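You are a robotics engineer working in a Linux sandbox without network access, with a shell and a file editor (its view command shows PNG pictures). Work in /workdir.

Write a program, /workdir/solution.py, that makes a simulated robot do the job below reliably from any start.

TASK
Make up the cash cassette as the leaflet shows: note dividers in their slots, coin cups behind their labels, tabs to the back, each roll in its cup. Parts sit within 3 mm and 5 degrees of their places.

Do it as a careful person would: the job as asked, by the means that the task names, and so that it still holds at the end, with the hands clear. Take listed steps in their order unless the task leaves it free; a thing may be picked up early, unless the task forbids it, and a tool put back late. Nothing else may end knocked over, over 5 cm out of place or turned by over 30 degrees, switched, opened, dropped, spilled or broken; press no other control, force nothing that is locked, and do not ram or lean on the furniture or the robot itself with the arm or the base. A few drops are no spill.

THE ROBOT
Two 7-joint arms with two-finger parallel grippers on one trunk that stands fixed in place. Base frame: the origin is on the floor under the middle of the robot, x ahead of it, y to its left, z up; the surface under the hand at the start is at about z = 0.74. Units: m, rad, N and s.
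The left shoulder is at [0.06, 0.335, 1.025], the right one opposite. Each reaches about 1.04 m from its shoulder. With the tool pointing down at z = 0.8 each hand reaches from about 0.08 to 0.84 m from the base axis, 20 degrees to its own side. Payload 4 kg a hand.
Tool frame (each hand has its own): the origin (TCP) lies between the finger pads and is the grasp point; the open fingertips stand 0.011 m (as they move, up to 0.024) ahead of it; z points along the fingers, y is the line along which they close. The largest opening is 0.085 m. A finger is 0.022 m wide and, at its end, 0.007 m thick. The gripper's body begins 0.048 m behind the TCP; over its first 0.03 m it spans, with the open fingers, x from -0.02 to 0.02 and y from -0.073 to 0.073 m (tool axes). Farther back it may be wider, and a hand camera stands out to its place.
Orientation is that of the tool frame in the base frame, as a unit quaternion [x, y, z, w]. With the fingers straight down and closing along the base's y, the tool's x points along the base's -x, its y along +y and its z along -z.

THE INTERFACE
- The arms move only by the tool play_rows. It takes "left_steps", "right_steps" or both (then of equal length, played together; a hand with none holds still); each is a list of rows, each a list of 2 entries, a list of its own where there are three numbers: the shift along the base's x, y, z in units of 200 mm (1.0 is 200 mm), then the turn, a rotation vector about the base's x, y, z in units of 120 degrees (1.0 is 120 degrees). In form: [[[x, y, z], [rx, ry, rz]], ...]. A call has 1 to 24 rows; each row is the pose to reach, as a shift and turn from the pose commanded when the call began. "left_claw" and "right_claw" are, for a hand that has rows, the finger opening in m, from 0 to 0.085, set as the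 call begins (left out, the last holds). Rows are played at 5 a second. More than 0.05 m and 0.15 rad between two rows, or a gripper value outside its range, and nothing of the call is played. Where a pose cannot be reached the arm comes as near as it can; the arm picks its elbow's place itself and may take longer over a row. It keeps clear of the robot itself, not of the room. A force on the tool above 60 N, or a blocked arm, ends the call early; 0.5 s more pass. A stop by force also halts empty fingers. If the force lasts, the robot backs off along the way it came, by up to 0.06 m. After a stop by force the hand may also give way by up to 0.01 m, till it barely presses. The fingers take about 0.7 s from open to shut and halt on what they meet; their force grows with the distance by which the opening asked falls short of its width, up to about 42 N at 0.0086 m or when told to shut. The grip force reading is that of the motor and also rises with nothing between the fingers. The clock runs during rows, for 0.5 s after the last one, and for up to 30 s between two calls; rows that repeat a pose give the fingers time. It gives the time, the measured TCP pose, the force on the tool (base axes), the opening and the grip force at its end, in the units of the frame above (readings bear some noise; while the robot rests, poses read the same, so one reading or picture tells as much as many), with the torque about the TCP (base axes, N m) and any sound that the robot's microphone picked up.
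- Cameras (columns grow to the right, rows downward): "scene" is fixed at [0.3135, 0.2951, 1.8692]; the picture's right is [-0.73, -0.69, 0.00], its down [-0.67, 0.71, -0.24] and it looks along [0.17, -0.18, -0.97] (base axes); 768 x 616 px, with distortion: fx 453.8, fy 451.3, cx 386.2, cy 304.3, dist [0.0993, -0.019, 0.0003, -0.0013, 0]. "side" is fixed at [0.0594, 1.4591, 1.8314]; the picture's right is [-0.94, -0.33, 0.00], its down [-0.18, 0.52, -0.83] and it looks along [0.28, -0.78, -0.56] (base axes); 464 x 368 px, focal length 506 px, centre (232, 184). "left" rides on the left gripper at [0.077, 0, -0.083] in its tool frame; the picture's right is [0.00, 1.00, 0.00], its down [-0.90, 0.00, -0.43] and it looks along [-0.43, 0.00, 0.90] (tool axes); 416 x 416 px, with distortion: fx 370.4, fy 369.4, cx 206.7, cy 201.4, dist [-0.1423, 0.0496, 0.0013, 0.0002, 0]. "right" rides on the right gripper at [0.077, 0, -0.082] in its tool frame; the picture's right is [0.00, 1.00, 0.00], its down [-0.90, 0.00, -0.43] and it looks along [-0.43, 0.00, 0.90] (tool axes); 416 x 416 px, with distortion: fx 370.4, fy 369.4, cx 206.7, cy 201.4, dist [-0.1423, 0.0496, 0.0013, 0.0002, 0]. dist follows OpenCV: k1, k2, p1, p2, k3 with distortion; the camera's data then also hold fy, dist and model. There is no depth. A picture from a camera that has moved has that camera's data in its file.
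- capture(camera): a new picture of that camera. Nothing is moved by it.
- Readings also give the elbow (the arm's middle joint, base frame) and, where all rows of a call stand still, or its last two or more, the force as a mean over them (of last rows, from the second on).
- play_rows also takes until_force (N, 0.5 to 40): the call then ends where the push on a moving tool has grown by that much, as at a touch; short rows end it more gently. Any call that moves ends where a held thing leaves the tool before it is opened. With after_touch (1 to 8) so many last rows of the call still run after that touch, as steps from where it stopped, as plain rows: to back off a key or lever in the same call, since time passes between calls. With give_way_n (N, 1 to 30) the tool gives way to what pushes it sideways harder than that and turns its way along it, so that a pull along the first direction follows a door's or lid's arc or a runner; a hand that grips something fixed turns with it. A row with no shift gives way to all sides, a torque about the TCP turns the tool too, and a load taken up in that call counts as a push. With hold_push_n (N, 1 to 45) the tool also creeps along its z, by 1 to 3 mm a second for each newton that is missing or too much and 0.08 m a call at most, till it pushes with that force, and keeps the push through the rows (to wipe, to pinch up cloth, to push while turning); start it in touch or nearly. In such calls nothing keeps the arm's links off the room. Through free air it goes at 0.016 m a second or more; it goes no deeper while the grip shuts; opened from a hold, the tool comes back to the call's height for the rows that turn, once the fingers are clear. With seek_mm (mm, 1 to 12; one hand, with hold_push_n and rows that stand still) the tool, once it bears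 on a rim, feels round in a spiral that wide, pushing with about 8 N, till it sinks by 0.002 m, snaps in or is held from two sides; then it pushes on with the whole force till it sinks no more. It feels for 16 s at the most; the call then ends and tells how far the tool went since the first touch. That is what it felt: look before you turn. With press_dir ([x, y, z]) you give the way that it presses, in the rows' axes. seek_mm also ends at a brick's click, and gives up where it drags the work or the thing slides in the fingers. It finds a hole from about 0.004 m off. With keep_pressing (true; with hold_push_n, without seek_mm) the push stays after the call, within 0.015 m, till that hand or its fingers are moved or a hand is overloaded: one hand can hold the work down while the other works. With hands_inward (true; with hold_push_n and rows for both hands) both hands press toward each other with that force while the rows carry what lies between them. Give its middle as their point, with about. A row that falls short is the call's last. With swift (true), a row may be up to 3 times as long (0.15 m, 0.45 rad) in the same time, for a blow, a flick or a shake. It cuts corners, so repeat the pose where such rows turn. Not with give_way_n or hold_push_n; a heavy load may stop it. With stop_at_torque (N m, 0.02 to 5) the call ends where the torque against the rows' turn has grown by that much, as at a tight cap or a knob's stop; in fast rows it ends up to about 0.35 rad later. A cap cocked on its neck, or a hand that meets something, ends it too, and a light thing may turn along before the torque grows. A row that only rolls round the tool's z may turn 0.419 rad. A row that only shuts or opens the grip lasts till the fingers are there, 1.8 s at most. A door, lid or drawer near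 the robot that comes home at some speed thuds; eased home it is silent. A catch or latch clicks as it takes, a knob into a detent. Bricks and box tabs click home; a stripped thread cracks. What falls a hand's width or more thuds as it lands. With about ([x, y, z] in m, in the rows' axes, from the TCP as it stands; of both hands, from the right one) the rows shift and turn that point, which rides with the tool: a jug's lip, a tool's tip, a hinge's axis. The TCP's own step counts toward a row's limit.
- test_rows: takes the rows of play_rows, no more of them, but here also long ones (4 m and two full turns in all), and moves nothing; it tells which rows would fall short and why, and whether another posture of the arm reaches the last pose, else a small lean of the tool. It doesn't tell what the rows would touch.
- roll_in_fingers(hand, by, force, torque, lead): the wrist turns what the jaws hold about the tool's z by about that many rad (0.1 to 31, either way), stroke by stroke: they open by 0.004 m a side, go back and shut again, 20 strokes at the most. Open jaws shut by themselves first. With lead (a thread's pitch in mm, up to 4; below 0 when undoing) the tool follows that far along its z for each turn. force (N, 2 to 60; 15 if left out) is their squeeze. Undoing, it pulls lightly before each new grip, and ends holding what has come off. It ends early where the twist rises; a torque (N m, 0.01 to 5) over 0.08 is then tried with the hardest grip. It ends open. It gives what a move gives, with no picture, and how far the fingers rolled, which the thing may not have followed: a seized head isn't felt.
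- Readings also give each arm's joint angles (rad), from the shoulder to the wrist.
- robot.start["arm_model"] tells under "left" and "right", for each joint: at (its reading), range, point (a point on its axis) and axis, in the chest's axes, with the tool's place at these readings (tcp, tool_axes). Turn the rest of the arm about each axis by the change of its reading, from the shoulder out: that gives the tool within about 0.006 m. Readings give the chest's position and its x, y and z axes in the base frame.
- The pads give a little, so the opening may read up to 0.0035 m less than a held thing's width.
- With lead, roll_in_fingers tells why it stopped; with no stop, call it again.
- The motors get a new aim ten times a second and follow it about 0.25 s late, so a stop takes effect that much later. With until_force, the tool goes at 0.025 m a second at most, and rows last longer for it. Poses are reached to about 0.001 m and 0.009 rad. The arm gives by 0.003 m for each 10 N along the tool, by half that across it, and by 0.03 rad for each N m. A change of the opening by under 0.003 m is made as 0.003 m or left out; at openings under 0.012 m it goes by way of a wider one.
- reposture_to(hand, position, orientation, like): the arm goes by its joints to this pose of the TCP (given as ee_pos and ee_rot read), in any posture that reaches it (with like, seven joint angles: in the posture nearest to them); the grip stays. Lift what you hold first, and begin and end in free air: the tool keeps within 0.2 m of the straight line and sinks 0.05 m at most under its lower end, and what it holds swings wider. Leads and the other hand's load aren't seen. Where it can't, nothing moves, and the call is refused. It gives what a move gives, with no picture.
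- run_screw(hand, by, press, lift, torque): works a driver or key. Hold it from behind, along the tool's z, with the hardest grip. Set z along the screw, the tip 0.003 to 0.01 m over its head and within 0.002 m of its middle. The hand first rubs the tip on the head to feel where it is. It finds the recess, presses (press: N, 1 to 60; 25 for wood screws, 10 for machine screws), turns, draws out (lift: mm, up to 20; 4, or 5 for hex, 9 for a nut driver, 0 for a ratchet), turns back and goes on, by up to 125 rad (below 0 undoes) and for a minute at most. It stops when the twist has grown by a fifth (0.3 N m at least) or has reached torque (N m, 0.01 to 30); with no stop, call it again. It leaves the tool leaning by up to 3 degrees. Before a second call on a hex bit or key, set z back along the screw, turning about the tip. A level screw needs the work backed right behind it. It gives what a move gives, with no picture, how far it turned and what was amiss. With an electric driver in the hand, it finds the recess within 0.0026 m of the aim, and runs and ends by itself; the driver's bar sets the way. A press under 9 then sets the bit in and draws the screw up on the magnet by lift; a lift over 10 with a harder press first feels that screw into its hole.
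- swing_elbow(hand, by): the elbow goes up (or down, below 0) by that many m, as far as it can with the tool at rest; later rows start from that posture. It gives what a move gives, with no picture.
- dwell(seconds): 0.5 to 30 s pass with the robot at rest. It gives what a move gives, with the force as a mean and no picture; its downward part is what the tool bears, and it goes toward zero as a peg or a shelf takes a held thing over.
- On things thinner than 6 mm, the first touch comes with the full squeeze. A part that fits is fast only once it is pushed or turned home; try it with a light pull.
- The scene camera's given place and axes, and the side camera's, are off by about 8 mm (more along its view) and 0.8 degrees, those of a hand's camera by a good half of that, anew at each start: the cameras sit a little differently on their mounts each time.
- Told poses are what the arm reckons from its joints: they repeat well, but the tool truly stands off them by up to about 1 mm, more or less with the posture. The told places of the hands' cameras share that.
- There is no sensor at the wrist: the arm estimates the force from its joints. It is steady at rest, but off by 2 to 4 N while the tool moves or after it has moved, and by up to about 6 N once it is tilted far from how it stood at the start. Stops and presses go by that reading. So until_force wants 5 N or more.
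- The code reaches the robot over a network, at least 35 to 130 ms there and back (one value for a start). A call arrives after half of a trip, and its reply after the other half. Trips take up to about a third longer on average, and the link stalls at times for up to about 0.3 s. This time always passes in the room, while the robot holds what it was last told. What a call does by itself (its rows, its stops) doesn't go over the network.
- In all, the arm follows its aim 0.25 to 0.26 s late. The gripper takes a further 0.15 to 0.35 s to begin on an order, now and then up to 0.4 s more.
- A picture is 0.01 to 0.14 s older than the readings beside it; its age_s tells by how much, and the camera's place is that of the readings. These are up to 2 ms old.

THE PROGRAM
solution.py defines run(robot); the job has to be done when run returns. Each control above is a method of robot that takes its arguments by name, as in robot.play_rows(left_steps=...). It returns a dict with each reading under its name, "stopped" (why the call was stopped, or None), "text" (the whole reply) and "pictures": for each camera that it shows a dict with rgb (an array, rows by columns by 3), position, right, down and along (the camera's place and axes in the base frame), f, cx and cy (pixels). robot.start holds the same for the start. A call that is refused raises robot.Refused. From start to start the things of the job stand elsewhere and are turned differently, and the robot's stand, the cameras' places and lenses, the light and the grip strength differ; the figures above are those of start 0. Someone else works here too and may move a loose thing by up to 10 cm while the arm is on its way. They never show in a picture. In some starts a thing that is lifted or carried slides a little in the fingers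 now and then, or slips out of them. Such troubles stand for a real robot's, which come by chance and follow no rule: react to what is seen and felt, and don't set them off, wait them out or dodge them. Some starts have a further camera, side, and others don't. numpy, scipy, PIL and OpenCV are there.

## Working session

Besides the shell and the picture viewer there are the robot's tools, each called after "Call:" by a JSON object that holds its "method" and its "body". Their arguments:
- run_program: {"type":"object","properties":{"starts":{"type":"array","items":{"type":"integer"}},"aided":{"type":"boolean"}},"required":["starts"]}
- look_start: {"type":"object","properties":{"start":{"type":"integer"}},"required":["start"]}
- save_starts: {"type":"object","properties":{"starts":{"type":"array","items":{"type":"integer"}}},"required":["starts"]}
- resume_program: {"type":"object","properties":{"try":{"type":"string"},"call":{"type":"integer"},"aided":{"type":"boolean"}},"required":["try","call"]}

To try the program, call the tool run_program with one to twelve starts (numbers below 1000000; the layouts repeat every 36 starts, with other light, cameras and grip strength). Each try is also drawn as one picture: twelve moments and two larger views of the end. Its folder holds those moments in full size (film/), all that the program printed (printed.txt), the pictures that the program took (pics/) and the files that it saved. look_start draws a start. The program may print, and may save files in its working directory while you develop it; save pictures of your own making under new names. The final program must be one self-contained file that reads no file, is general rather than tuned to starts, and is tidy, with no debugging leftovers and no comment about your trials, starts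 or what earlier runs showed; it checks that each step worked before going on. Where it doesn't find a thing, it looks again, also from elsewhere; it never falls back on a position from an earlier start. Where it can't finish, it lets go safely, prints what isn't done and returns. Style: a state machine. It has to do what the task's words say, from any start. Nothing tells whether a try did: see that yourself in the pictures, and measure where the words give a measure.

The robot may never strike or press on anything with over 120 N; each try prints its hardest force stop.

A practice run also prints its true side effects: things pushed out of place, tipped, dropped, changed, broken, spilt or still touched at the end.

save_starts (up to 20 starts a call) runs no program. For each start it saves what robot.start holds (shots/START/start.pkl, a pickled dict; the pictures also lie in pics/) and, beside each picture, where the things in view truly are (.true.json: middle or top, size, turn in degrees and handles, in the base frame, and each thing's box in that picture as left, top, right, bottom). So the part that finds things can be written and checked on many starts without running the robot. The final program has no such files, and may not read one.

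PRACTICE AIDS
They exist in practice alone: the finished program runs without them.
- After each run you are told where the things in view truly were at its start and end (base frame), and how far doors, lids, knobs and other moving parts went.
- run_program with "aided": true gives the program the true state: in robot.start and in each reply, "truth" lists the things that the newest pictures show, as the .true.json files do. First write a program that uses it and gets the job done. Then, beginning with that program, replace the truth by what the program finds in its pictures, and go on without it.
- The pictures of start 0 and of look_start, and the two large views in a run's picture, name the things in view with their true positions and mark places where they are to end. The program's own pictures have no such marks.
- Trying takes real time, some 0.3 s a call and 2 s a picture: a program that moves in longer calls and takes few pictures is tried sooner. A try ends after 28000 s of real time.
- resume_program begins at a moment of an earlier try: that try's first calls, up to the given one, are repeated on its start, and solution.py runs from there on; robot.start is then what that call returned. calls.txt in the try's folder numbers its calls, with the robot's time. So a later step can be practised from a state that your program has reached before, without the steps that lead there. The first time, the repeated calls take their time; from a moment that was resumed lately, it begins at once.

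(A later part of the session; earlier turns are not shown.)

```bash
cd /workdir && cat src/30*
```

```text
# ---------------------------------------------------------------- pictures and model fitting

def tip_reach(opening):
    """How far the fingertips stand ahead of the TCP: the fingers swing on links."""
    link = 0.0571
    return 0.024 - link + np.sqrt(link ** 2 - (opening / 2 - 0.0063) ** 2)


def finger_boxes(opening):
    tip, half = tip_reach(opening) / MM, opening / 2 / MM
    return np.array([solid for s in (-1, 1) for solid in (
        box(-11, 11, s * half, s * (half + 7.5), tip - 38, tip),
        box(-8, 8, s * half, s * (half + 13.5), tip - 38, tip - 6),
        box(-14, 14, s * half, s * (half + 18), tip - 46, tip - 36),
        box(-19, 19, s * half, s * (half + 34), tip - 60, tip - 44),
        box(-19, 19, s * half, s * (half * 0.55 + 50), tip - 76, tip - 56))])


def direction_of(run):
    """Which of the 12 directions of the edge maps lies across an edge that runs this way."""
    return np.rint(np.arctan2(run[..., 0], -run[..., 1]) * 12 / np.pi).astype(int) % 12


class Mount:
    """How a camera truly sits, as a correction to its told pose, and what it makes of white."""

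    def __init__(self):
        self.error = np.eye(4)
        self.white = np.ones(3, np.float32)
        self.offsets = [np.zeros(3)]  # shifts that brought its views from the side in line with the other camera's


class View:
    def __init__(self, picture, mount, tool, opening):
        self.told = frame(picture["position"], Rotation.from_matrix(
            np.c_[picture["right"], picture["down"], picture["along"]]).as_matrix())
        self.mount, self.covers, self.tints = mount, [], {}
        self.cover(finger_boxes(opening), tool)
        self.focal = np.array([picture["f"], picture.get("fy", picture["f"])])
        self.centre = np.array([picture["cx"], picture["cy"]])
        self.lens = np.asarray(picture.get("dist", np.zeros(5)))
        self.rgb = cv2.GaussianBlur(np.asarray(picture["rgb"], np.float32) / 255, (0, 0), 0.7)
        self.size = np.array(self.rgb.shape[1::-1])

    @property
    def pose(self):
        return self.told @ self.mount.error

    def cover(self, boxes, pose):
        """Note a part of the robot that stands in the picture."""
        self.covers.append((boxes, inverse(self.told) @ pose))

    def project(self, points):
        local = carry(inverse(self.pose), points)
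        depth = np.maximum(local[..., 2], 1e-3)
        x, y = local[..., 0] / depth, local[..., 1] / depth
        k1, k2, p1, p2, k3 = self.lens
        r = np.minimum(x * x + y * y, 2.0)
        gain = 1 + r * (k1 + r * (k2 + r * k3))
        bent = np.stack([x * gain + 2 * p1 * x * y + p2 * (r + 2 * x * x),
                         y * gain + 2 * p2 * x * y + p1 * (r + 2 * y * y)], -1)
        return bent * self.focal + self.centre

    def ground(self, pixel, height):
        """The point at that height which shows at the pixel."""
        bent = (np.asarray(pixel, float) - self.centre) / self.focal
        ray = self.pose[:3, :3] @ np.r_[cv2.undistortPoints(bent[None, None], np.eye(3), self.lens)[0, 0], 1]
        return self.pose[:3, 3] + ray * (height - self.pose[2, 3]) / min(ray[2], -0.2)

    @cached_property
    def hsv(self):
        """Hue, saturation and brightness, free of the cast and with the table's brightness near 1."""
        rgb = cv2.GaussianBlur(self.rgb, (0, 0), 1) / self.mount.white
        evenly_clipped = np.minimum(rgb, 1 / self.mount.white.max())
        return np.dstack([cv2.cvtColor(evenly_clipped, cv2.COLOR_RGB2HSV)[..., :2], rgb.max(2)])

    def tint(self, colour):
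        """How like the colour each pixel is, as one layer."""
        if colour not in self.tints:
            self.tints[colour] = colour.likeness(self.hsv).astype(np.float32)[None]
        return self.tints[colour]

    @cached_property
    def edge_maps(self):
        """For each of 12 directions, how clear an edge lies across it near each pixel."""
        right, down = (cv2.Sobel(self.rgb, cv2.CV_32F, *order) / 8 for order in ((1, 0), (0, 1)))
        power = (right ** 2 + down ** 2).mean(2)
        maps = []
        for angle in np.arange(12) * np.pi / 12:
            part = ((right * np.cos(angle) + down * np.sin(angle)) ** 2).mean(2)
            level = (part / (part + 0.018 ** 2) * (part / (power + 1e-9)) ** 4).astype(np.float32)
            maps.append(cv2.GaussianBlur(cv2.dilate(level, np.ones((3, 3))), (0, 0), 1.3))
        return np.array(maps)

    @cached_property
    def segments(self):
        """The ends, in pixels, of the straight edges in the picture."""
        detector = cv2.createLineSegmentDetector(cv2.LSD_REFINE_STD, 1.0, 0.6, 1.0)
        found = [detector.detect((layer * 255).astype(np.uint8))[0] for layer in (self.rgb.max(2), self.rgb.min(2))]
        ends = np.vstack([np.zeros((0, 1, 4))] + [lines for lines in found if lines is not None]).reshape(-1, 2, 2)
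        return ends[np.linalg.norm(ends[:, 0] - ends[:, 1], axis=1) > 24]

    def look_up(self, layers, layer, pixels):
        """The values at the pixels; outside the picture, 0."""
        at = np.rint(pixels).astype(int)
        within = np.clip(at, 0, self.size - 1)
        return layers[layer, within[..., 1], within[..., 0]] * (at == within).all(-1)

    def edginess(self, points, along):
        """How clear an edge the picture has at each of the points, running that way."""
        pixels = self.project(points)
        return self.look_up(self.edge_maps, direction_of(self.project(points + along * MM) - pixels), pixels)

    def colours(self, pixels):
        grid = np.clip(pixels, -10, 3000).astype(np.float32).reshape(len(pixels), -1, 2)
        found = cv2.remap(self.rgb, grid, None, cv2.INTER_LINEAR, borderMode=cv2.BORDER_REPLICATE)
        return found.reshape(*pixels.shape[:-1], 3)

    def shows(self, points, others=()):
        """Which points lie in the picture, behind neither the robot nor one of the others."""
        pixels = self.project(points)
        seen = ((pixels > 4) & (pixels < self.size - 5)).all(1)
        covers = [(shape.boxes, pose, 0.8 * MM) for shape, pose in others]
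        covers += [(boxes, self.told @ pose, 2 * MM) for boxes, pose in self.covers]
        for boxes, pose, margin in covers:
            back = inverse(pose)
            seen[seen] = ~hidden(carry(back, points[seen]), carry(back, self.pose[:3, 3]), boxes, margin)
        return seen


class Trace:
    """A shape's edges laid into a view, and how strong an edge the picture has beside each."""
    STEP = 0.5

    def __init__(self, view, shape, pose, reach, others=()):
        edges = shape.edges(carry(inverse(pose), view.pose[:3, 3]), pose[2, :3])
        whole = max(len(edges.points), 1)
        edges = edges[view.shows(carry(pose, edges.points), others)]
        spots = carry(pose, edges.points)
        pixels = view.project(spots)
        moves = np.stack([(view.project(spots + axis * 1e-5) - pixels) / 1e-5 for axis in pose[:3, :3].T], 2)
        run = np.einsum("nij,nj->ni", moves, edges.along)
        keep = np.linalg.norm(run, axis=1) > 0.12 * np.linalg.norm(moves, axis=(1, 2))
        edges, moves, run, self.pixels = edges[keep], moves[keep], unit(run[keep]), pixels[keep]
        self.view, self.edges, self.share = view, edges, len(self.pixels) / whole
        self.normals = run[:, ::-1] * [1, -1]
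        across = np.einsum("ni,nij->nj", self.normals, moves)
        self.slopes = np.c_[across, np.cross(edges.points, across)]
        away = np.outer(1 / carry(inverse(view.pose), spots[keep])[:, 2], view.pose[:3, 2] @ pose[:3, :3])
        self.recession = np.c_[away, np.cross(edges.points, away)]
        self.offsets = np.arange(-np.ceil(reach), np.ceil(reach) + 0.1, self.STEP)
        self.strength = np.zeros((0, len(self.offsets)))
        if len(self.pixels):
            self.strength = self._strength(run, np.sign((across * edges.brighter).sum(1)))

    def _strength(self, run, sign):
        steps = np.r_[self.offsets[0] - self.STEP, self.offsets, self.offsets[-1] + self.STEP]
        line = self.pixels[:, None] + steps[:, None] * self.normals[:, None]
        colours = sum(self.view.colours(line + k * run[:, None]) for k in (-1.5, 0, 1.5)) / 3
        change = colours[:, 2:] - colours[:, :-2]
        return np.sqrt((change ** 2).mean(2)) * (change.sum(2) * sign[:, None] >= 0)

    def _peaks(self):
        """From 0 to 1, how clear the edge is at each offset (but the outermost) where there is one."""
        before, here, after = self.strength[:, :-2], self.strength[:, 1:-1], self.strength[:, 2:]
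        return np.where((here > before) & (here >= after) & (here > 0.009), here / (here + 0.025), 0)

    def votes(self, twists, blur):
        """How well the edges would sit after each of these small changes of the pose."""
        if not len(self.pixels):
            return np.zeros(len(twists))
        level = cv2.dilate(self._peaks().astype(np.float32), np.ones((1, 2 * int(blur / self.STEP) + 1)))
        level = cv2.GaussianBlur(level, (0, 1), blur / self.STEP)
        moves = self.slopes @ twists.T / (1 + self.recession @ twists.T)
        index = np.rint((moves - self.offsets[1]) / self.STEP).astype(np.intp)
        return np.take_along_axis(level, np.clip(index, 0, level.shape[1] - 1), 1).sum(0)

    def matches(self):
        """For each point the offset in pixels to the nearest clear edge, and a weight."""
        peaks = self._peaks()
        best = (peaks * np.exp(-(self.offsets[1:-1] / self.offsets[-1]) ** 2 * 1.5)).argmax(1)
        rows = np.arange(len(peaks))
        a, b, c = (self.strength[rows, best + k] for k in range(3))
        fine = np.clip(0.5 * (c - a) / np.maximum(2 * b - a - c, 1e-9), -1, 1)
        return self.offsets[best + 1] + fine * self.STEP, peaks[rows, best]


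@dataclass
class Fit:
    pose: np.ndarray
    quality: float = 0.0   # the share of the edges in view that agree with the pictures
    clarity: float = 0.0   # the same, with faint edges counting less
    share: float = 0.0     # the share of the edges that is in view


FLAT = np.array([10 * MM, 10 * MM, 0, 0, 0, 10 * DEG])
FREE = np.array([10 * MM, 10 * MM, 10 * MM, 10 * DEG, 10 * DEG, 10 * DEG])


def search(views, shape, pose, span, others=(), count=1, budget=8000):
    """The best distinct poses on a grid that spans so much, along and about the shape's own axes."""
    slopes = np.vstack([Trace(view, shape, pose, 1, others).slopes for view in views])
    if len(slopes) < 8:
        return [pose]
    sweep = np.percentile(np.abs(slopes), 90, axis=0) * span
    pitch = 1.0
    while np.prod(2 * np.ceil(sweep / pitch) + 1) > budget:
        pitch *= 1.1
    axes = [np.linspace(-s, s, 2 * int(np.ceil(w / pitch)) + 1) for s, w in zip(span, sweep)]
    twists = np.stack(np.meshgrid(*axes), -1).reshape(-1, 6)
    reach = min((np.abs(slopes) @ span).max() + 3, 120)
    votes = sum(Trace(view, shape, pose, reach, others).votes(twists, 0.45 * pitch) for view in views)
    found = []
    for _ in range(count):
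        best = twists[votes.argmax()]
        found.append(pose @ twist(best))
        votes[(np.abs(twists - best) <= 0.3 * span).all(1)] = 0
    return found


def refine(views, shape, pose, slack, others=(), reaches=(4, 3, 2, 2)):
    """Draw the shape's edges onto those in the pictures; slack tells how freely the pose may move."""
    start = pose
    for reach in reaches:
        traces = [Trace(view, shape, pose, reach, others) for view in views]
        slopes = np.vstack([trace.slopes for trace in traces])
        if len(slopes) < 8:
            return Fit(pose)
        leeway = np.maximum(np.linalg.norm(slopes[:, :3], axis=1) * 0.35 * MM, 1)
        slopes = slopes * slack
        gaps, weights = np.hstack([trace.matches() for trace in traces])
        gone = untwist(inverse(start) @ pose) / np.maximum(slack, 1e-9) * (slack > 0)
        step = np.zeros(6)
        for width in (reach, reach / 2, reach / 4, reach / 4):
            trust = weights / (1 + ((gaps - slopes @ step) / width / leeway) ** 2)
            step = np.linalg.solve(slopes.T @ (slopes * trust[:, None]) + 4 * np.eye(6),
                                   slopes.T @ (gaps * trust) - 4 * gone)
        pose = pose @ twist(step * slack)
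    miss = np.abs(gaps - slopes @ step) / leeway
    return Fit(pose, np.mean((weights > 0) & (miss < 1)), np.mean(weights * np.exp(-miss ** 2 / 2)),
               max(trace.share for trace in traces))


def locate(views, shape, pose, span, others=(), slack=None, guesses=1, play=0.0):
    """The best fit within the span, and some play; of two that are nearly as good, the one nearer to the pose."""
    slack = span + play if slack is None else slack
    starts = search(views, shape, pose, span, others, guesses) + [pose] * (guesses > 1)
    fits = [refine(views, shape, search(views, shape, start, np.maximum(span * 0.25, play), others)[0], slack, others)
            for start in starts]
    return max(fits, key=lambda fit: fit.clarity * (
        1 - 0.06 * np.linalg.norm(untwist(inverse(pose) @ fit.pose)[span > 0] / span[span > 0])))


def unrolled(view, roll, pose, others, facing):
    """The brightness of a roll's wrapper, round it and along it; not a number where it doesn't show."""
    skin, outward = carry(pose, roll.skin), unit(roll.skin * (0, 1, 1)) @ pose[:3, :3].T
    seen = view.shows(skin.reshape(-1, 3), others).reshape(skin.shape[:2])
    seen &= (outward * unit(view.pose[:3, 3] - skin)).sum(2) > facing
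    return np.where(seen, view.colours(view.project(skin)).mean(2), np.nan)


def print_contrast(views, roll, pose, others):
    """By what share the lettered middle of a wrapper is brighter than its bare ends."""
    shade = np.vstack([unrolled(view, roll, pose, others, 0.6) for view in views])
    ends = np.hstack([shade[:, :6], shade[:, -6:]])
    ratios = shade[:, 12:-12, None] / (ends[:, None] + 1e-6) - 1
    return np.nansum(ratios) / (np.isfinite(ratios).sum() + 1)


def print_agreement(views, roll, pose, others):
    """From 0 to 1, how well the views agree on the lettering of a roll's wrapper."""
    shades = [unrolled(view, roll, pose, others, 0.35) for view in views]
    strokes = [shade[:, 3:] - shade[:, :-3] for shade in shades]

    def agreement(a, b):
        return np.nansum(a * b) / (np.sqrt(np.nansum(a * a + 0 * b) * np.nansum(b * b + 0 * a)) + 0.15)

    return np.mean([max(agreement(a, np.roll(b, offset, (0, 1))) for offset in itertools.product(range(-2, 3), repeat=2))
                    for a, b in itertools.combinations(strokes, 2)])


def calibrate(views, poses):
    """Solve for the camera's mount and the cassette's pose from views of it from several sides."""
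    mount, first = views[0].mount, poses[0]
    values = np.r_[untwist(mount.error), first[:2, 3], heading(first)]

    def place(values):
        return shift(*values[6:8], TABLE) @ turn(z=values[8])

    def misses(values):
        mount.error = twist(values[:6])
        rows = [values[:6] / [0.004, 0.004, 0.006, 0.008, 0.008, 0.008]]
        for trace, (gaps, weights) in found:
            pixels = trace.view.project(carry(place(values), trace.edges.points))
            rows.append((((pixels - trace.pixels) * trace.normals).sum(1) - gaps) * weights)
        return np.concatenate(rows)

    traces = [Trace(view, CASSETTE, pose, 2) for view, pose in zip(views, poses)]
    found = [(trace, trace.matches()) for trace in traces]
    values = least_squares(misses, values, loss="soft_l1", x_scale=0.01).x
    mount.error = twist(values[:6])
    return place(values)


@dataclass(frozen=True)
class Colour:
    """Ranges of hue (degrees), saturation and brightness."""
    hue: tuple = (0, 360)
    vivid: tuple = (0.33, 1.0)
    shade: tuple = (0.15, 2.0)

    def likeness(self, hsv):
        ranges = np.array([self.hue, self.vivid, self.shade], np.float32)
        beyond = np.abs(wrap(hsv - ranges.mean(1), 360)) - np.ptp(ranges, axis=1) / 2
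        return np.exp(-((np.maximum(beyond, 0) / (5, 0.08, 0.08)) ** 2).sum(-1))

    def share(self, view, points):
        """How much of what shows of these points has the colour."""
        columns, rows = np.rint(view.project(points[view.shows(points)])).astype(int).T
        return self.likeness(view.hsv[rows, columns]).mean() if len(rows) else 0.0


def candidates(view, shape, colour, stance, count, turns, known=(), tile=60):
    """Rough poses beside the known things at which the shape might show, in that stance."""
    tint = view.tint(colour)[0].copy()
    for other, pose in known:
        outline = view.project(carry(pose, np.vstack([corners(solid) for solid in other.boxes])))
        cv2.fillConvexPoly(tint, cv2.convexHull(np.clip(outline, -3000, 3000).astype(np.int32)), 0)
    layers = np.concatenate([view.edge_maps, tint[None]])
    found = []
    for top, left in itertools.product(range(0, view.size[1], tile), range(0, view.size[0], tile)):
        rows, columns = np.nonzero(cv2.blur(tint[top:top + tile, left:left + tile], (9, 9))[::3, ::3] > 0.25)
        if not len(rows):
            continue
        pixels = np.c_[columns * 3 + left, rows * 3 + top]
        for angle in np.arange(turns) * 10 * DEG:
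            pose = turn(z=angle) @ stance
            middle = carry(pose, shape.core).mean(0)
            anchor = view.ground(pixels.mean(0), middle[2])
            posed = shift(*(anchor - middle)) @ pose
            edges = shape.edges(carry(inverse(posed), view.pose[:3, 3]), posed[2, :3])
            edges = edges[::max(len(edges.points) // 50, 1)]
            marks = view.project(carry(posed, np.vstack([edges.points, shape.core])))
            n = len(edges.points)
            run = view.project(carry(posed, edges.points + edges.along * MM)) - marks[:n]
            values = view.look_up(layers, np.r_[direction_of(run), [12] * len(shape.core)],
                                  pixels[:, None] + marks - view.project(anchor))
            scores = values[:, :n].mean(1) * (0.3 + values[:, n:].mean(1))
            found.append((scores.max(), pixels[scores.argmax()], pose, middle))
    return distinct((shift(*(view.ground(pixel, middle[2]) - middle)) @ pose
                     for _, pixel, pose, middle in sorted(found, key=lambda entry: -entry[0])), count, 12 * MM, 25 * DEG)


def lines_in_space(views, colour, longest, count=50):
    """Straight edges with the colour beside them on which the views agree, as frames whose x runs along them."""
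    heights, steps = TABLE + np.arange(-2, 125, 1.5)[:, None] * MM, np.linspace(0.05, 0.95, 7)[:, None]
    found = []
    for view in views:
        for start, end in view.segments:
            pixels, aside = start + steps * (end - start), unit(end - start)[::-1] * (3, -3)
            if max(view.look_up(view.tint(colour), 0, pixels + side).mean() for side in (aside, -aside)) < 0.3:
                continue
            starts, ends = np.broadcast_arrays(view.ground(start, heights)[:, None], view.ground(end, heights))
            fits = np.linalg.norm(ends - starts, axis=2) < longest + 6 * MM
            starts, runs = starts[fits][:, None], (ends - starts)[fits][:, None]
            if not fits.any():
                continue
            scores = np.prod([other.edginess(starts + steps * runs, unit(runs)).mean(1) + 0.1
                              for other in views if other is not view], 0)
            best = scores.argmax()
            way, length = unit(runs[best, 0]), np.linalg.norm(runs[best])
            way *= np.sign(way[0] + way[1] * 0.6)
            side = unit(np.cross(UP, way))
            found.append((scores[best] * np.sqrt(length), length,
                          frame(starts[best, 0] + runs[best, 0] / 2, np.c_[way, side, np.cross(way, side)])))
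    found.sort(key=lambda entry: -entry[0])
    kept = distinct((line for _, _, line in found), count, 5 * MM, 4 * DEG)
    return [(line, length) for _, length, line in found if any(line is other for other in kept)]


def laid_on_lines(views, shape, colour, ridges):
    """Guesses, each a pose and shifts of it: one of the shape's long ridges is laid on each line and rolled."""
    longest = np.ptp(shape.bounds[:, 0])
    for line, length in lines_in_space(views, colour, longest):
        play = max(longest - length, 0) / 2
        slides = np.outer(np.linspace(-play, play, int(play / 0.002) + 1), line[:3, 0])
        for roll, ridge in itertools.product(np.arange(0, 360, 9) * DEG, ridges):
            pose = line @ turn(x=roll) @ inverse(ridge)
            if carry(pose, shape.core)[:, 2].min() > TABLE - 4 * MM:
                yield pose, slides


def slid_along_sight(views, shape, colour):
    """Guesses for a roll: where one seems to lie level in a view, it may be nearer or farther, and pitched."""
    for view in views:
        for pose in candidates(view, shape, colour, shift(z=TABLE + 0.035), 10, 18):
            sight = unit(view.pose[:3, 3] - pose[:3, 3])
            for pitch in np.arange(-60, 61, 7.5) * DEG:
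                pitched = pose @ turn(*unit(np.cross(sight @ pose[:3, :3], (1, 0, 0))) * pitch)
                yield pitched, np.array([(sight * nearer + pose[:3, 0] * along) * MM for nearer, along
                                         in itertools.product(range(-30, 46, 3), range(-15, 16, 3))])


def ranked_guesses(views, shape, colour, guesses, enough):
    """The best pose of each guess, in the order of how well outline and colour agree with all the views."""
    found = []
    for pose, slides in guesses:
        edginess = likeness = 0
        for view in views:
            edges = shape.edges(carry(inverse(pose), view.pose[:3, 3]), pose[2, :3], 3)
            edginess += view.edginess(carry(pose, edges.points) + slides[:, None], edges.along @ pose[:3, :3].T).mean(1)
            likeness += view.look_up(view.tint(colour), 0, view.project(carry(pose, shape.core) + slides[:, None])).mean(1)
        scores = edginess * (1 + np.minimum(likeness, enough * len(views)))
        found.append((scores.max(), frame(slides[scores.argmax()]) @ pose))
    return [pose for _, pose in sorted(found, key=lambda entry: -entry[0])]
```

```bash
cd /workdir && cat src/50*
```

```text
# ---------------------------------------------------------------- the things and how to hold them

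COINS = ("1 ct", "2 ct", "5 ct", "10 ct", "20 ct", "50 ct", "1 euro", "2 euro")
HUES = ((-10, 9), (200, 232), (15, 36), (105, 150), (42, 68), (262, 305))  # from 5 ct upward
NEUTRAL = (0.0, 0.2)
DARK = Colour(vivid=NEUTRAL, shade=(0.0, 0.6))
CUP_COLOURS = [Colour(vivid=NEUTRAL, shade=(0.72, 2.0)), Colour(vivid=NEUTRAL, shade=(0.28, 0.62)),
               *map(Colour, HUES)]
ROLL_COLOURS = [Colour(vivid=NEUTRAL, shade=(0.9, 2.0)), Colour(vivid=NEUTRAL, shade=(0.5, 1.0)),
                *map(Colour, HUES[:2]), Colour((20, 48), (0.42, 1.0), (0.9, 2.0)), *map(Colour, HUES[3:])]
MAT = Colour((20, 42), (0.3, 0.65))
AHEAD, LEFT = np.eye(3)[:2]
HALF_TURN = turn(z=np.pi)
OVERTURN = turn(x=np.pi)


def both_ways(*values):
    return [0] * (0 in values) + [value * sign for value in values if value for sign in (1, -1)]


PITCHES = both_ways(0, 8, 16, 24, 32, 40)
ALL_PITCHES = both_ways(0, 15, 30, 45, 60, 75, 90)


@dataclass(eq=False)
class Grasp:
    pose: np.ndarray    # of the tool, in the frame of the thing
    width: float
    opening: float
    cost: float
    grope: float = 0.0  # so much deeper the fingers go, unless they touch what it lies on

    @property
    def spare(self):
        """So much less deep it still holds."""
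        return 8 * MM if self.width < 5 * MM else 2 * MM


def pinches(tip, closing, width, opening, cost=0.0, approach=-UP, pitches=PITCHES, grope=0.0):
    """Grasps that close along a line, with the fingers' foremost corner as deep as the tip (all in mm)."""
    for across, pitch in itertools.product((closing, -closing), pitches):
        middle = (np.array(tip) - approach * 11 * abs(np.sin(pitch * DEG))) * MM
        pose = frame(middle, np.c_[np.cross(across, approach), across, approach]) @ turn(y=pitch * DEG)
        yield Grasp(pose @ shift(z=-tip_reach(width * MM)), width * MM, opening * MM,
                    cost + (abs(pitch) + max(-pitch, 0) / 2) / 30, grope * MM)


class Thing:
    """A part that has a seat in the cassette."""
    hand = "right"
    turns = 18      # steps of 10 degrees until it looks the same again
    drop = 0.0      # from how high above its seat it may be let go
    most_sag = 30 * MM  # if it slides farther down in the fingers, it is lost
    sure = 0.7      # the share of its edges that has to agree with a picture
    coloured = 0.45  # the share of it that has to show its colour
    leeway = np.array([2 * MM, 2 * MM, 0])  # an offset that doesn't count, since its seat encloses it
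    play = np.array([6 * MM, 3 * MM, 0, 0, 0, 3 * DEG])  # so far round its seat it is looked for
    freedom = np.ones(6)
    stance = np.eye(4)
    ridges = ()

    def __init__(self, name, shape, paint, seat):
        self.name, self.shape, self.paint, self.seat = name, shape, paint, seat
        self.pose, self.missing, self.seated = None, True, False
        self.tries = self.postponed = self.centrings = 0
        self.misgrasps = []  # poses of the tool at which a grasp failed
        self.blanks = []  # where it seemed to be when the fingers shut on nothing
        self.drags = []  # those that have been tried on it
        self.stray = False  # it may lie any way up, and on anything

    @property
    def colour(self):
        """A stray thing may turn a face to the light that is brighter than its top view."""
        return replace(self.paint, shade=(self.paint.shade[0], self.paint.shade[1] * (1.5 if self.stray else 1)))

    def twins(self, pose):
        """The poses that are as good as this one."""
        return [pose, pose @ HALF_TURN]

    def rivals(self, pose):
        """The poses that a picture may pass off as this one."""
        return [pose]

    def variants(self, pose):
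        """The same for a stray thing."""
        return self.rivals(pose)

    def guesses(self, views):
        return laid_on_lines(views, self.shape, self.colour, self.ridges)

    def fit(self, views, poses, span, others, guesses=1, play=0.0):
        """The best fit near any of the poses; the first of them is favoured."""
        fits = [locate(views, self.shape, pose, span * self.freedom, others, None, guesses, play * self.freedom)
                for pose in poses]
        return max(fits, key=lambda fit: fit.quality + 0.015 * (fit is fits[0]))

    def proven(self, views, fit, others):
        """The fit, judged by whatever tells of the thing besides its edges."""
        return fit

    def has_own_print(self, views, pose, others=()):
        return True

    def is_laid_out(self, view, pose):
        """Whether it shows as one of its kind does before it has been touched."""
        return True

    def routes(self, goal):
        """The ways by which it may be carried, the best first, each as its poses on the way."""
        return [[goal]]

    def entry(self, attempt):
        """The way from just above the cassette's walls into the seat, relative to the seat."""
        return [shift(z=(WALL + 4 - FLOOR) * MM)]

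    def stroke(self, way):
        """How a fingertip that bears on it moves, to draw it that way."""
        return way

    def tint(self, views, pose):
        return np.median([self.colour.share(view, carry(pose, self.shape.core)) for view in views])

    def foot(self, pose):
        return carry(pose, corners(self.shape.bounds))[:, 2].min()

    def middle(self, pose):
        return carry(pose, self.shape.bounds.mean(0))

    def crest(self):
        """The highest point of its waist, or the middle of its top where that is level."""
        body = self.shape.body
        return carry(self.pose, body.mean(0) + np.ptp(body, axis=0) * (0, 0.5, 0.5) * np.clip(self.pose[2, :3] / 0.3, -1, 1))

    def off_seat(self):
        """How far its middle is from its place, and by what angle it is turned from it."""
        off = (self.middle(self.pose) - self.middle(self.seat)) @ self.seat[:3, :3]
        return (np.linalg.norm(np.maximum(np.abs(off) - self.leeway, 0)),
                min(apart(self.seat, pose)[1] for pose in self.twins(self.pose)))

    def is_in_view(self, views):
        return np.mean([view.shows(carry(self.pose, self.shape.core)) for view in views]) > 0.9

    def is_home(self):
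        return not self.missing and bool(np.all(np.less(self.off_seat(), (2.8 * MM, 4.5 * DEG))))


class Divider(Thing):
    sure = 0.6
    coloured = 0.25
    leeway = np.array([12 * MM, 0, 0])
    stance = turn(x=np.pi / 2)
    ridges = [shift(z=24 * MM)]

    def __init__(self, name, seat):
        super().__init__(f"{name} note divider", DIVIDER, Colour(vivid=NEUTRAL, shade=(0.55, 2.0)), seat)

    def rivals(self, pose):
        return [rival for rival in (pose, pose @ OVERTURN) if rival[2, 2] > -0.8]

    def variants(self, pose):
        """Only the upper rim may show, and then its lean is uncertain."""
        rim = shift(z=np.copysign(24 * MM, pose[2, 2]))
        return self.rivals(pose) + [pose @ rim @ turn(x=angle * DEG) @ inverse(rim) for angle in both_ways(7, 14, 21, 28)]

    def grasps(self):
        for x in both_ways(0, 15, 30):
            yield from pinches((x, 0, -4), LEFT, 3, 18, abs(x) / 40)

    def rare_grasps(self):
        """By its faces from any edge, and from edge to edge."""
        for x, side, depth in itertools.product(both_ways(0, 22, 44, 60), (1, -1), (28, 15)):
            yield from pinches((x, 0, side * (24 - depth)), LEFT, 3, 16, abs(x) / 30 + (28 - depth) / 20,
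                               -side * UP, ALL_PITCHES)
        for x, side, skew, spare in itertools.product(
                both_ways(0, 20, 40, 56, 67), (1, -1), np.array(both_ways(0, 10, 20)) * DEG, (10, 5)):
            _, approach, closing = turn(x=skew)[:3, :3].T * side
            width = 48 * np.cos(skew) + 3 * abs(np.sin(skew))
            outward = max(abs(x) - 40, 0) / 4  # near an end, a shallow grip would let it twist out
            deeper = 0 if skew else outward
            yield from pinches(x * AHEAD + approach * (24 * abs(np.sin(skew)) - 1.5 + deeper), closing, width,
                               width + spare, 15 / spare + abs(x) / 60 + max(outward - 4, 0) + abs(skew) * 4,
                               approach, both_ways(0, 12, 25), 9 - deeper)

    def entry(self, attempt):
        """The far corner goes in first and slides up to the wall; then the near corner swings in."""
        corner, extra = shift(77.4 * MM, 0, -24 * MM), 0.5 * (attempt % 3)
        steps = [(-2.5, 4, 4), (-2.5, -6, 4), (0.8 + extra, -6, 4), (1 + extra, -6, 0), (0.3 + extra, -8, 0)]
        return [shift(x * MM, 0, (WALL - FLOOR + z) * MM) @ corner @ turn(y=tilt * DEG) @ inverse(corner)
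                for x, z, tilt in steps]


class Cup(Thing):
    hand = "left"
    turns = 36
    drop = 12 * MM
    ridges = [shift(0, y * MM, z * MM) @ turn(z=angle) for y in (-19.5, 19.5) for z in (1, RIM) for angle in (0, np.pi)]

    def __init__(self, coin, seat):
        super().__init__(f"{COINS[coin]} cup", CUP, CUP_COLOURS[coin], seat)

    def twins(self, pose):
        return [pose]

    def rivals(self, pose):
        return [pose, pose @ HALF_TURN]

    def grasps(self):
        for x, y in itertools.product(both_ways(0, 20), both_ways(18.7)):
            yield from pinches((x, y, RIM - 17), LEFT, 2.5, 13, abs(x) / 50)
        yield from pinches((53.7, 0, TAB - 25), AHEAD, 2.5, 13, 1.0)
        yield from pinches((-53.7, 0, RIM - 16), AHEAD, 2.5, 13, 2.0)

    def rare_grasps(self):
        """By the end of a side wall, by the tab or the front wall from the side, and round the body."""
        for x, y in itertools.product(both_ways(36), both_ways(18.7)):
            yield from pinches((x, y, RIM - 14), LEFT, 2.5, 13, 1.2, pitches=ALL_PITCHES)
        for y in both_ways(0, 6):
            yield from pinches((53.7, y, TAB - 21), AHEAD, 2.5, 13, 1.0, pitches=ALL_PITCHES)
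            yield from pinches((-53.7, y, RIM - 13), AHEAD, 2.5, 11, 2.5, pitches=both_ways(20, 30, 40, 50))
        for x, side in itertools.product(both_ways(0, 20, 38), (1, -1)):
            yield from pinches((x, 0, RIM / 2 - 9 * side), LEFT, 40, 50, 2.5, -side * UP, ALL_PITCHES)
            yield from pinches((x, -10 * side, RIM / 2), UP, RIM, RIM + 10, 2.5, -side * LEFT, ALL_PITCHES)


class Roll(Thing):
    drop = 34 * MM
    most_sag = 13 * MM
    freedom = np.array([1, 1, 1, 0, 1, 1])

    def __init__(self, coin, cup):
        shape = ROLLS[coin]
        super().__init__(f"{COINS[coin]} roll", shape, ROLL_COLOURS[coin],
                         cup.seat @ shift(z=3.8 * MM + shape.radius))
        self.ink = {0: -1, 1: 1}.get(coin, 0)
        self.leeway = np.array([52 * MM - shape.length / 2, 17 * MM - shape.radius, 2 * MM])
        self.play = np.r_[self.leeway[0], Thing.play[1:]]

    def twins(self, pose):
        upright = pose @ turn(x=np.arctan2(-pose[2, 1], pose[2, 2]))
        return [twin @ turn(x=angle * DEG) for twin in super().twins(upright)
                for angle in (both_ways(0, 15, 30, 60, 90) if self.stray else [0])]

    def guesses(self, views):
        return slid_along_sight(views, self.shape, self.colour)

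    def proven(self, views, fit, others):
        return replace(fit, quality=(fit.quality + print_agreement(views, self.shape, self.twins(fit.pose)[0], others)) / 2)

    def has_own_print(self, views, pose, others=()):
        """Of the two pale wrappers, one has dark lettering and the other bright."""
        return not self.ink or self.ink * print_contrast(views, self.shape, self.twins(pose)[0], others) > 0.015

    def is_laid_out(self, view, pose):
        beside = np.array(list(itertools.product((-20, 0, 20), (-22, 22), [-8]))) * MM
        return MAT.share(view, carry(pose, beside)) > 0.3 and self.has_own_print([view], pose)

    def routes(self, goal):
        """Across the cups, so that it can't fall into a wrong one."""
        goal = goal @ shift(x=-5 * MM)
        aside = carry(inverse(goal), self.pose[:3, 3])[1]
        across = [[goal @ shift(y=aside) @ quarter, goal @ quarter, goal]
                  for quarter in (turn(z=np.pi / 2), turn(z=-np.pi / 2))]
        return across * bool(abs(aside) > 0.03) + [[goal]]

    def stroke(self, way):
        """Sideways it rolls, half as far as the finger goes, and it mustn't roll out from under it."""
        across = way - self.pose[:3, 0] * (way @ self.pose[:3, 0])
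        return (way + across) * (1, 1, 0) / max(np.linalg.norm(across) / (6 * MM), 1)

    def way_to_middle(self):
        return self.seat[:3, 0] * ((self.seat - self.pose)[:3, 3] @ self.seat[:3, 0])

    def grasps(self):
        radius = self.shape.radius / MM
        for depth in (min(radius - 2, 10), radius - 4.6):
            yield from pinches((0, 0, -depth), LEFT, 2 * radius, 2 * radius + 9, (10 - depth) / 2)

    def rare_grasps(self):
        """Off its middle, steeply, and from end to end."""
        radius, length = self.shape.radius / MM, self.shape.length / MM
        for x, depth in itertools.product(np.linspace(5 - length / 2, length / 2 - 5, 11), (12, radius - 2, 3)):
            yield from pinches((x, 0, -depth), LEFT, 2 * radius, 2 * radius + 7, 1 + abs(x) / 15 + (12 - depth) / 3,
                               pitches=[pitch for pitch in ALL_PITCHES if abs(pitch) < 8 * depth])
        if length < 80:
            yield from pinches((0, 0, -4), AHEAD, length, min(length + 10, 85), 4.0)
```

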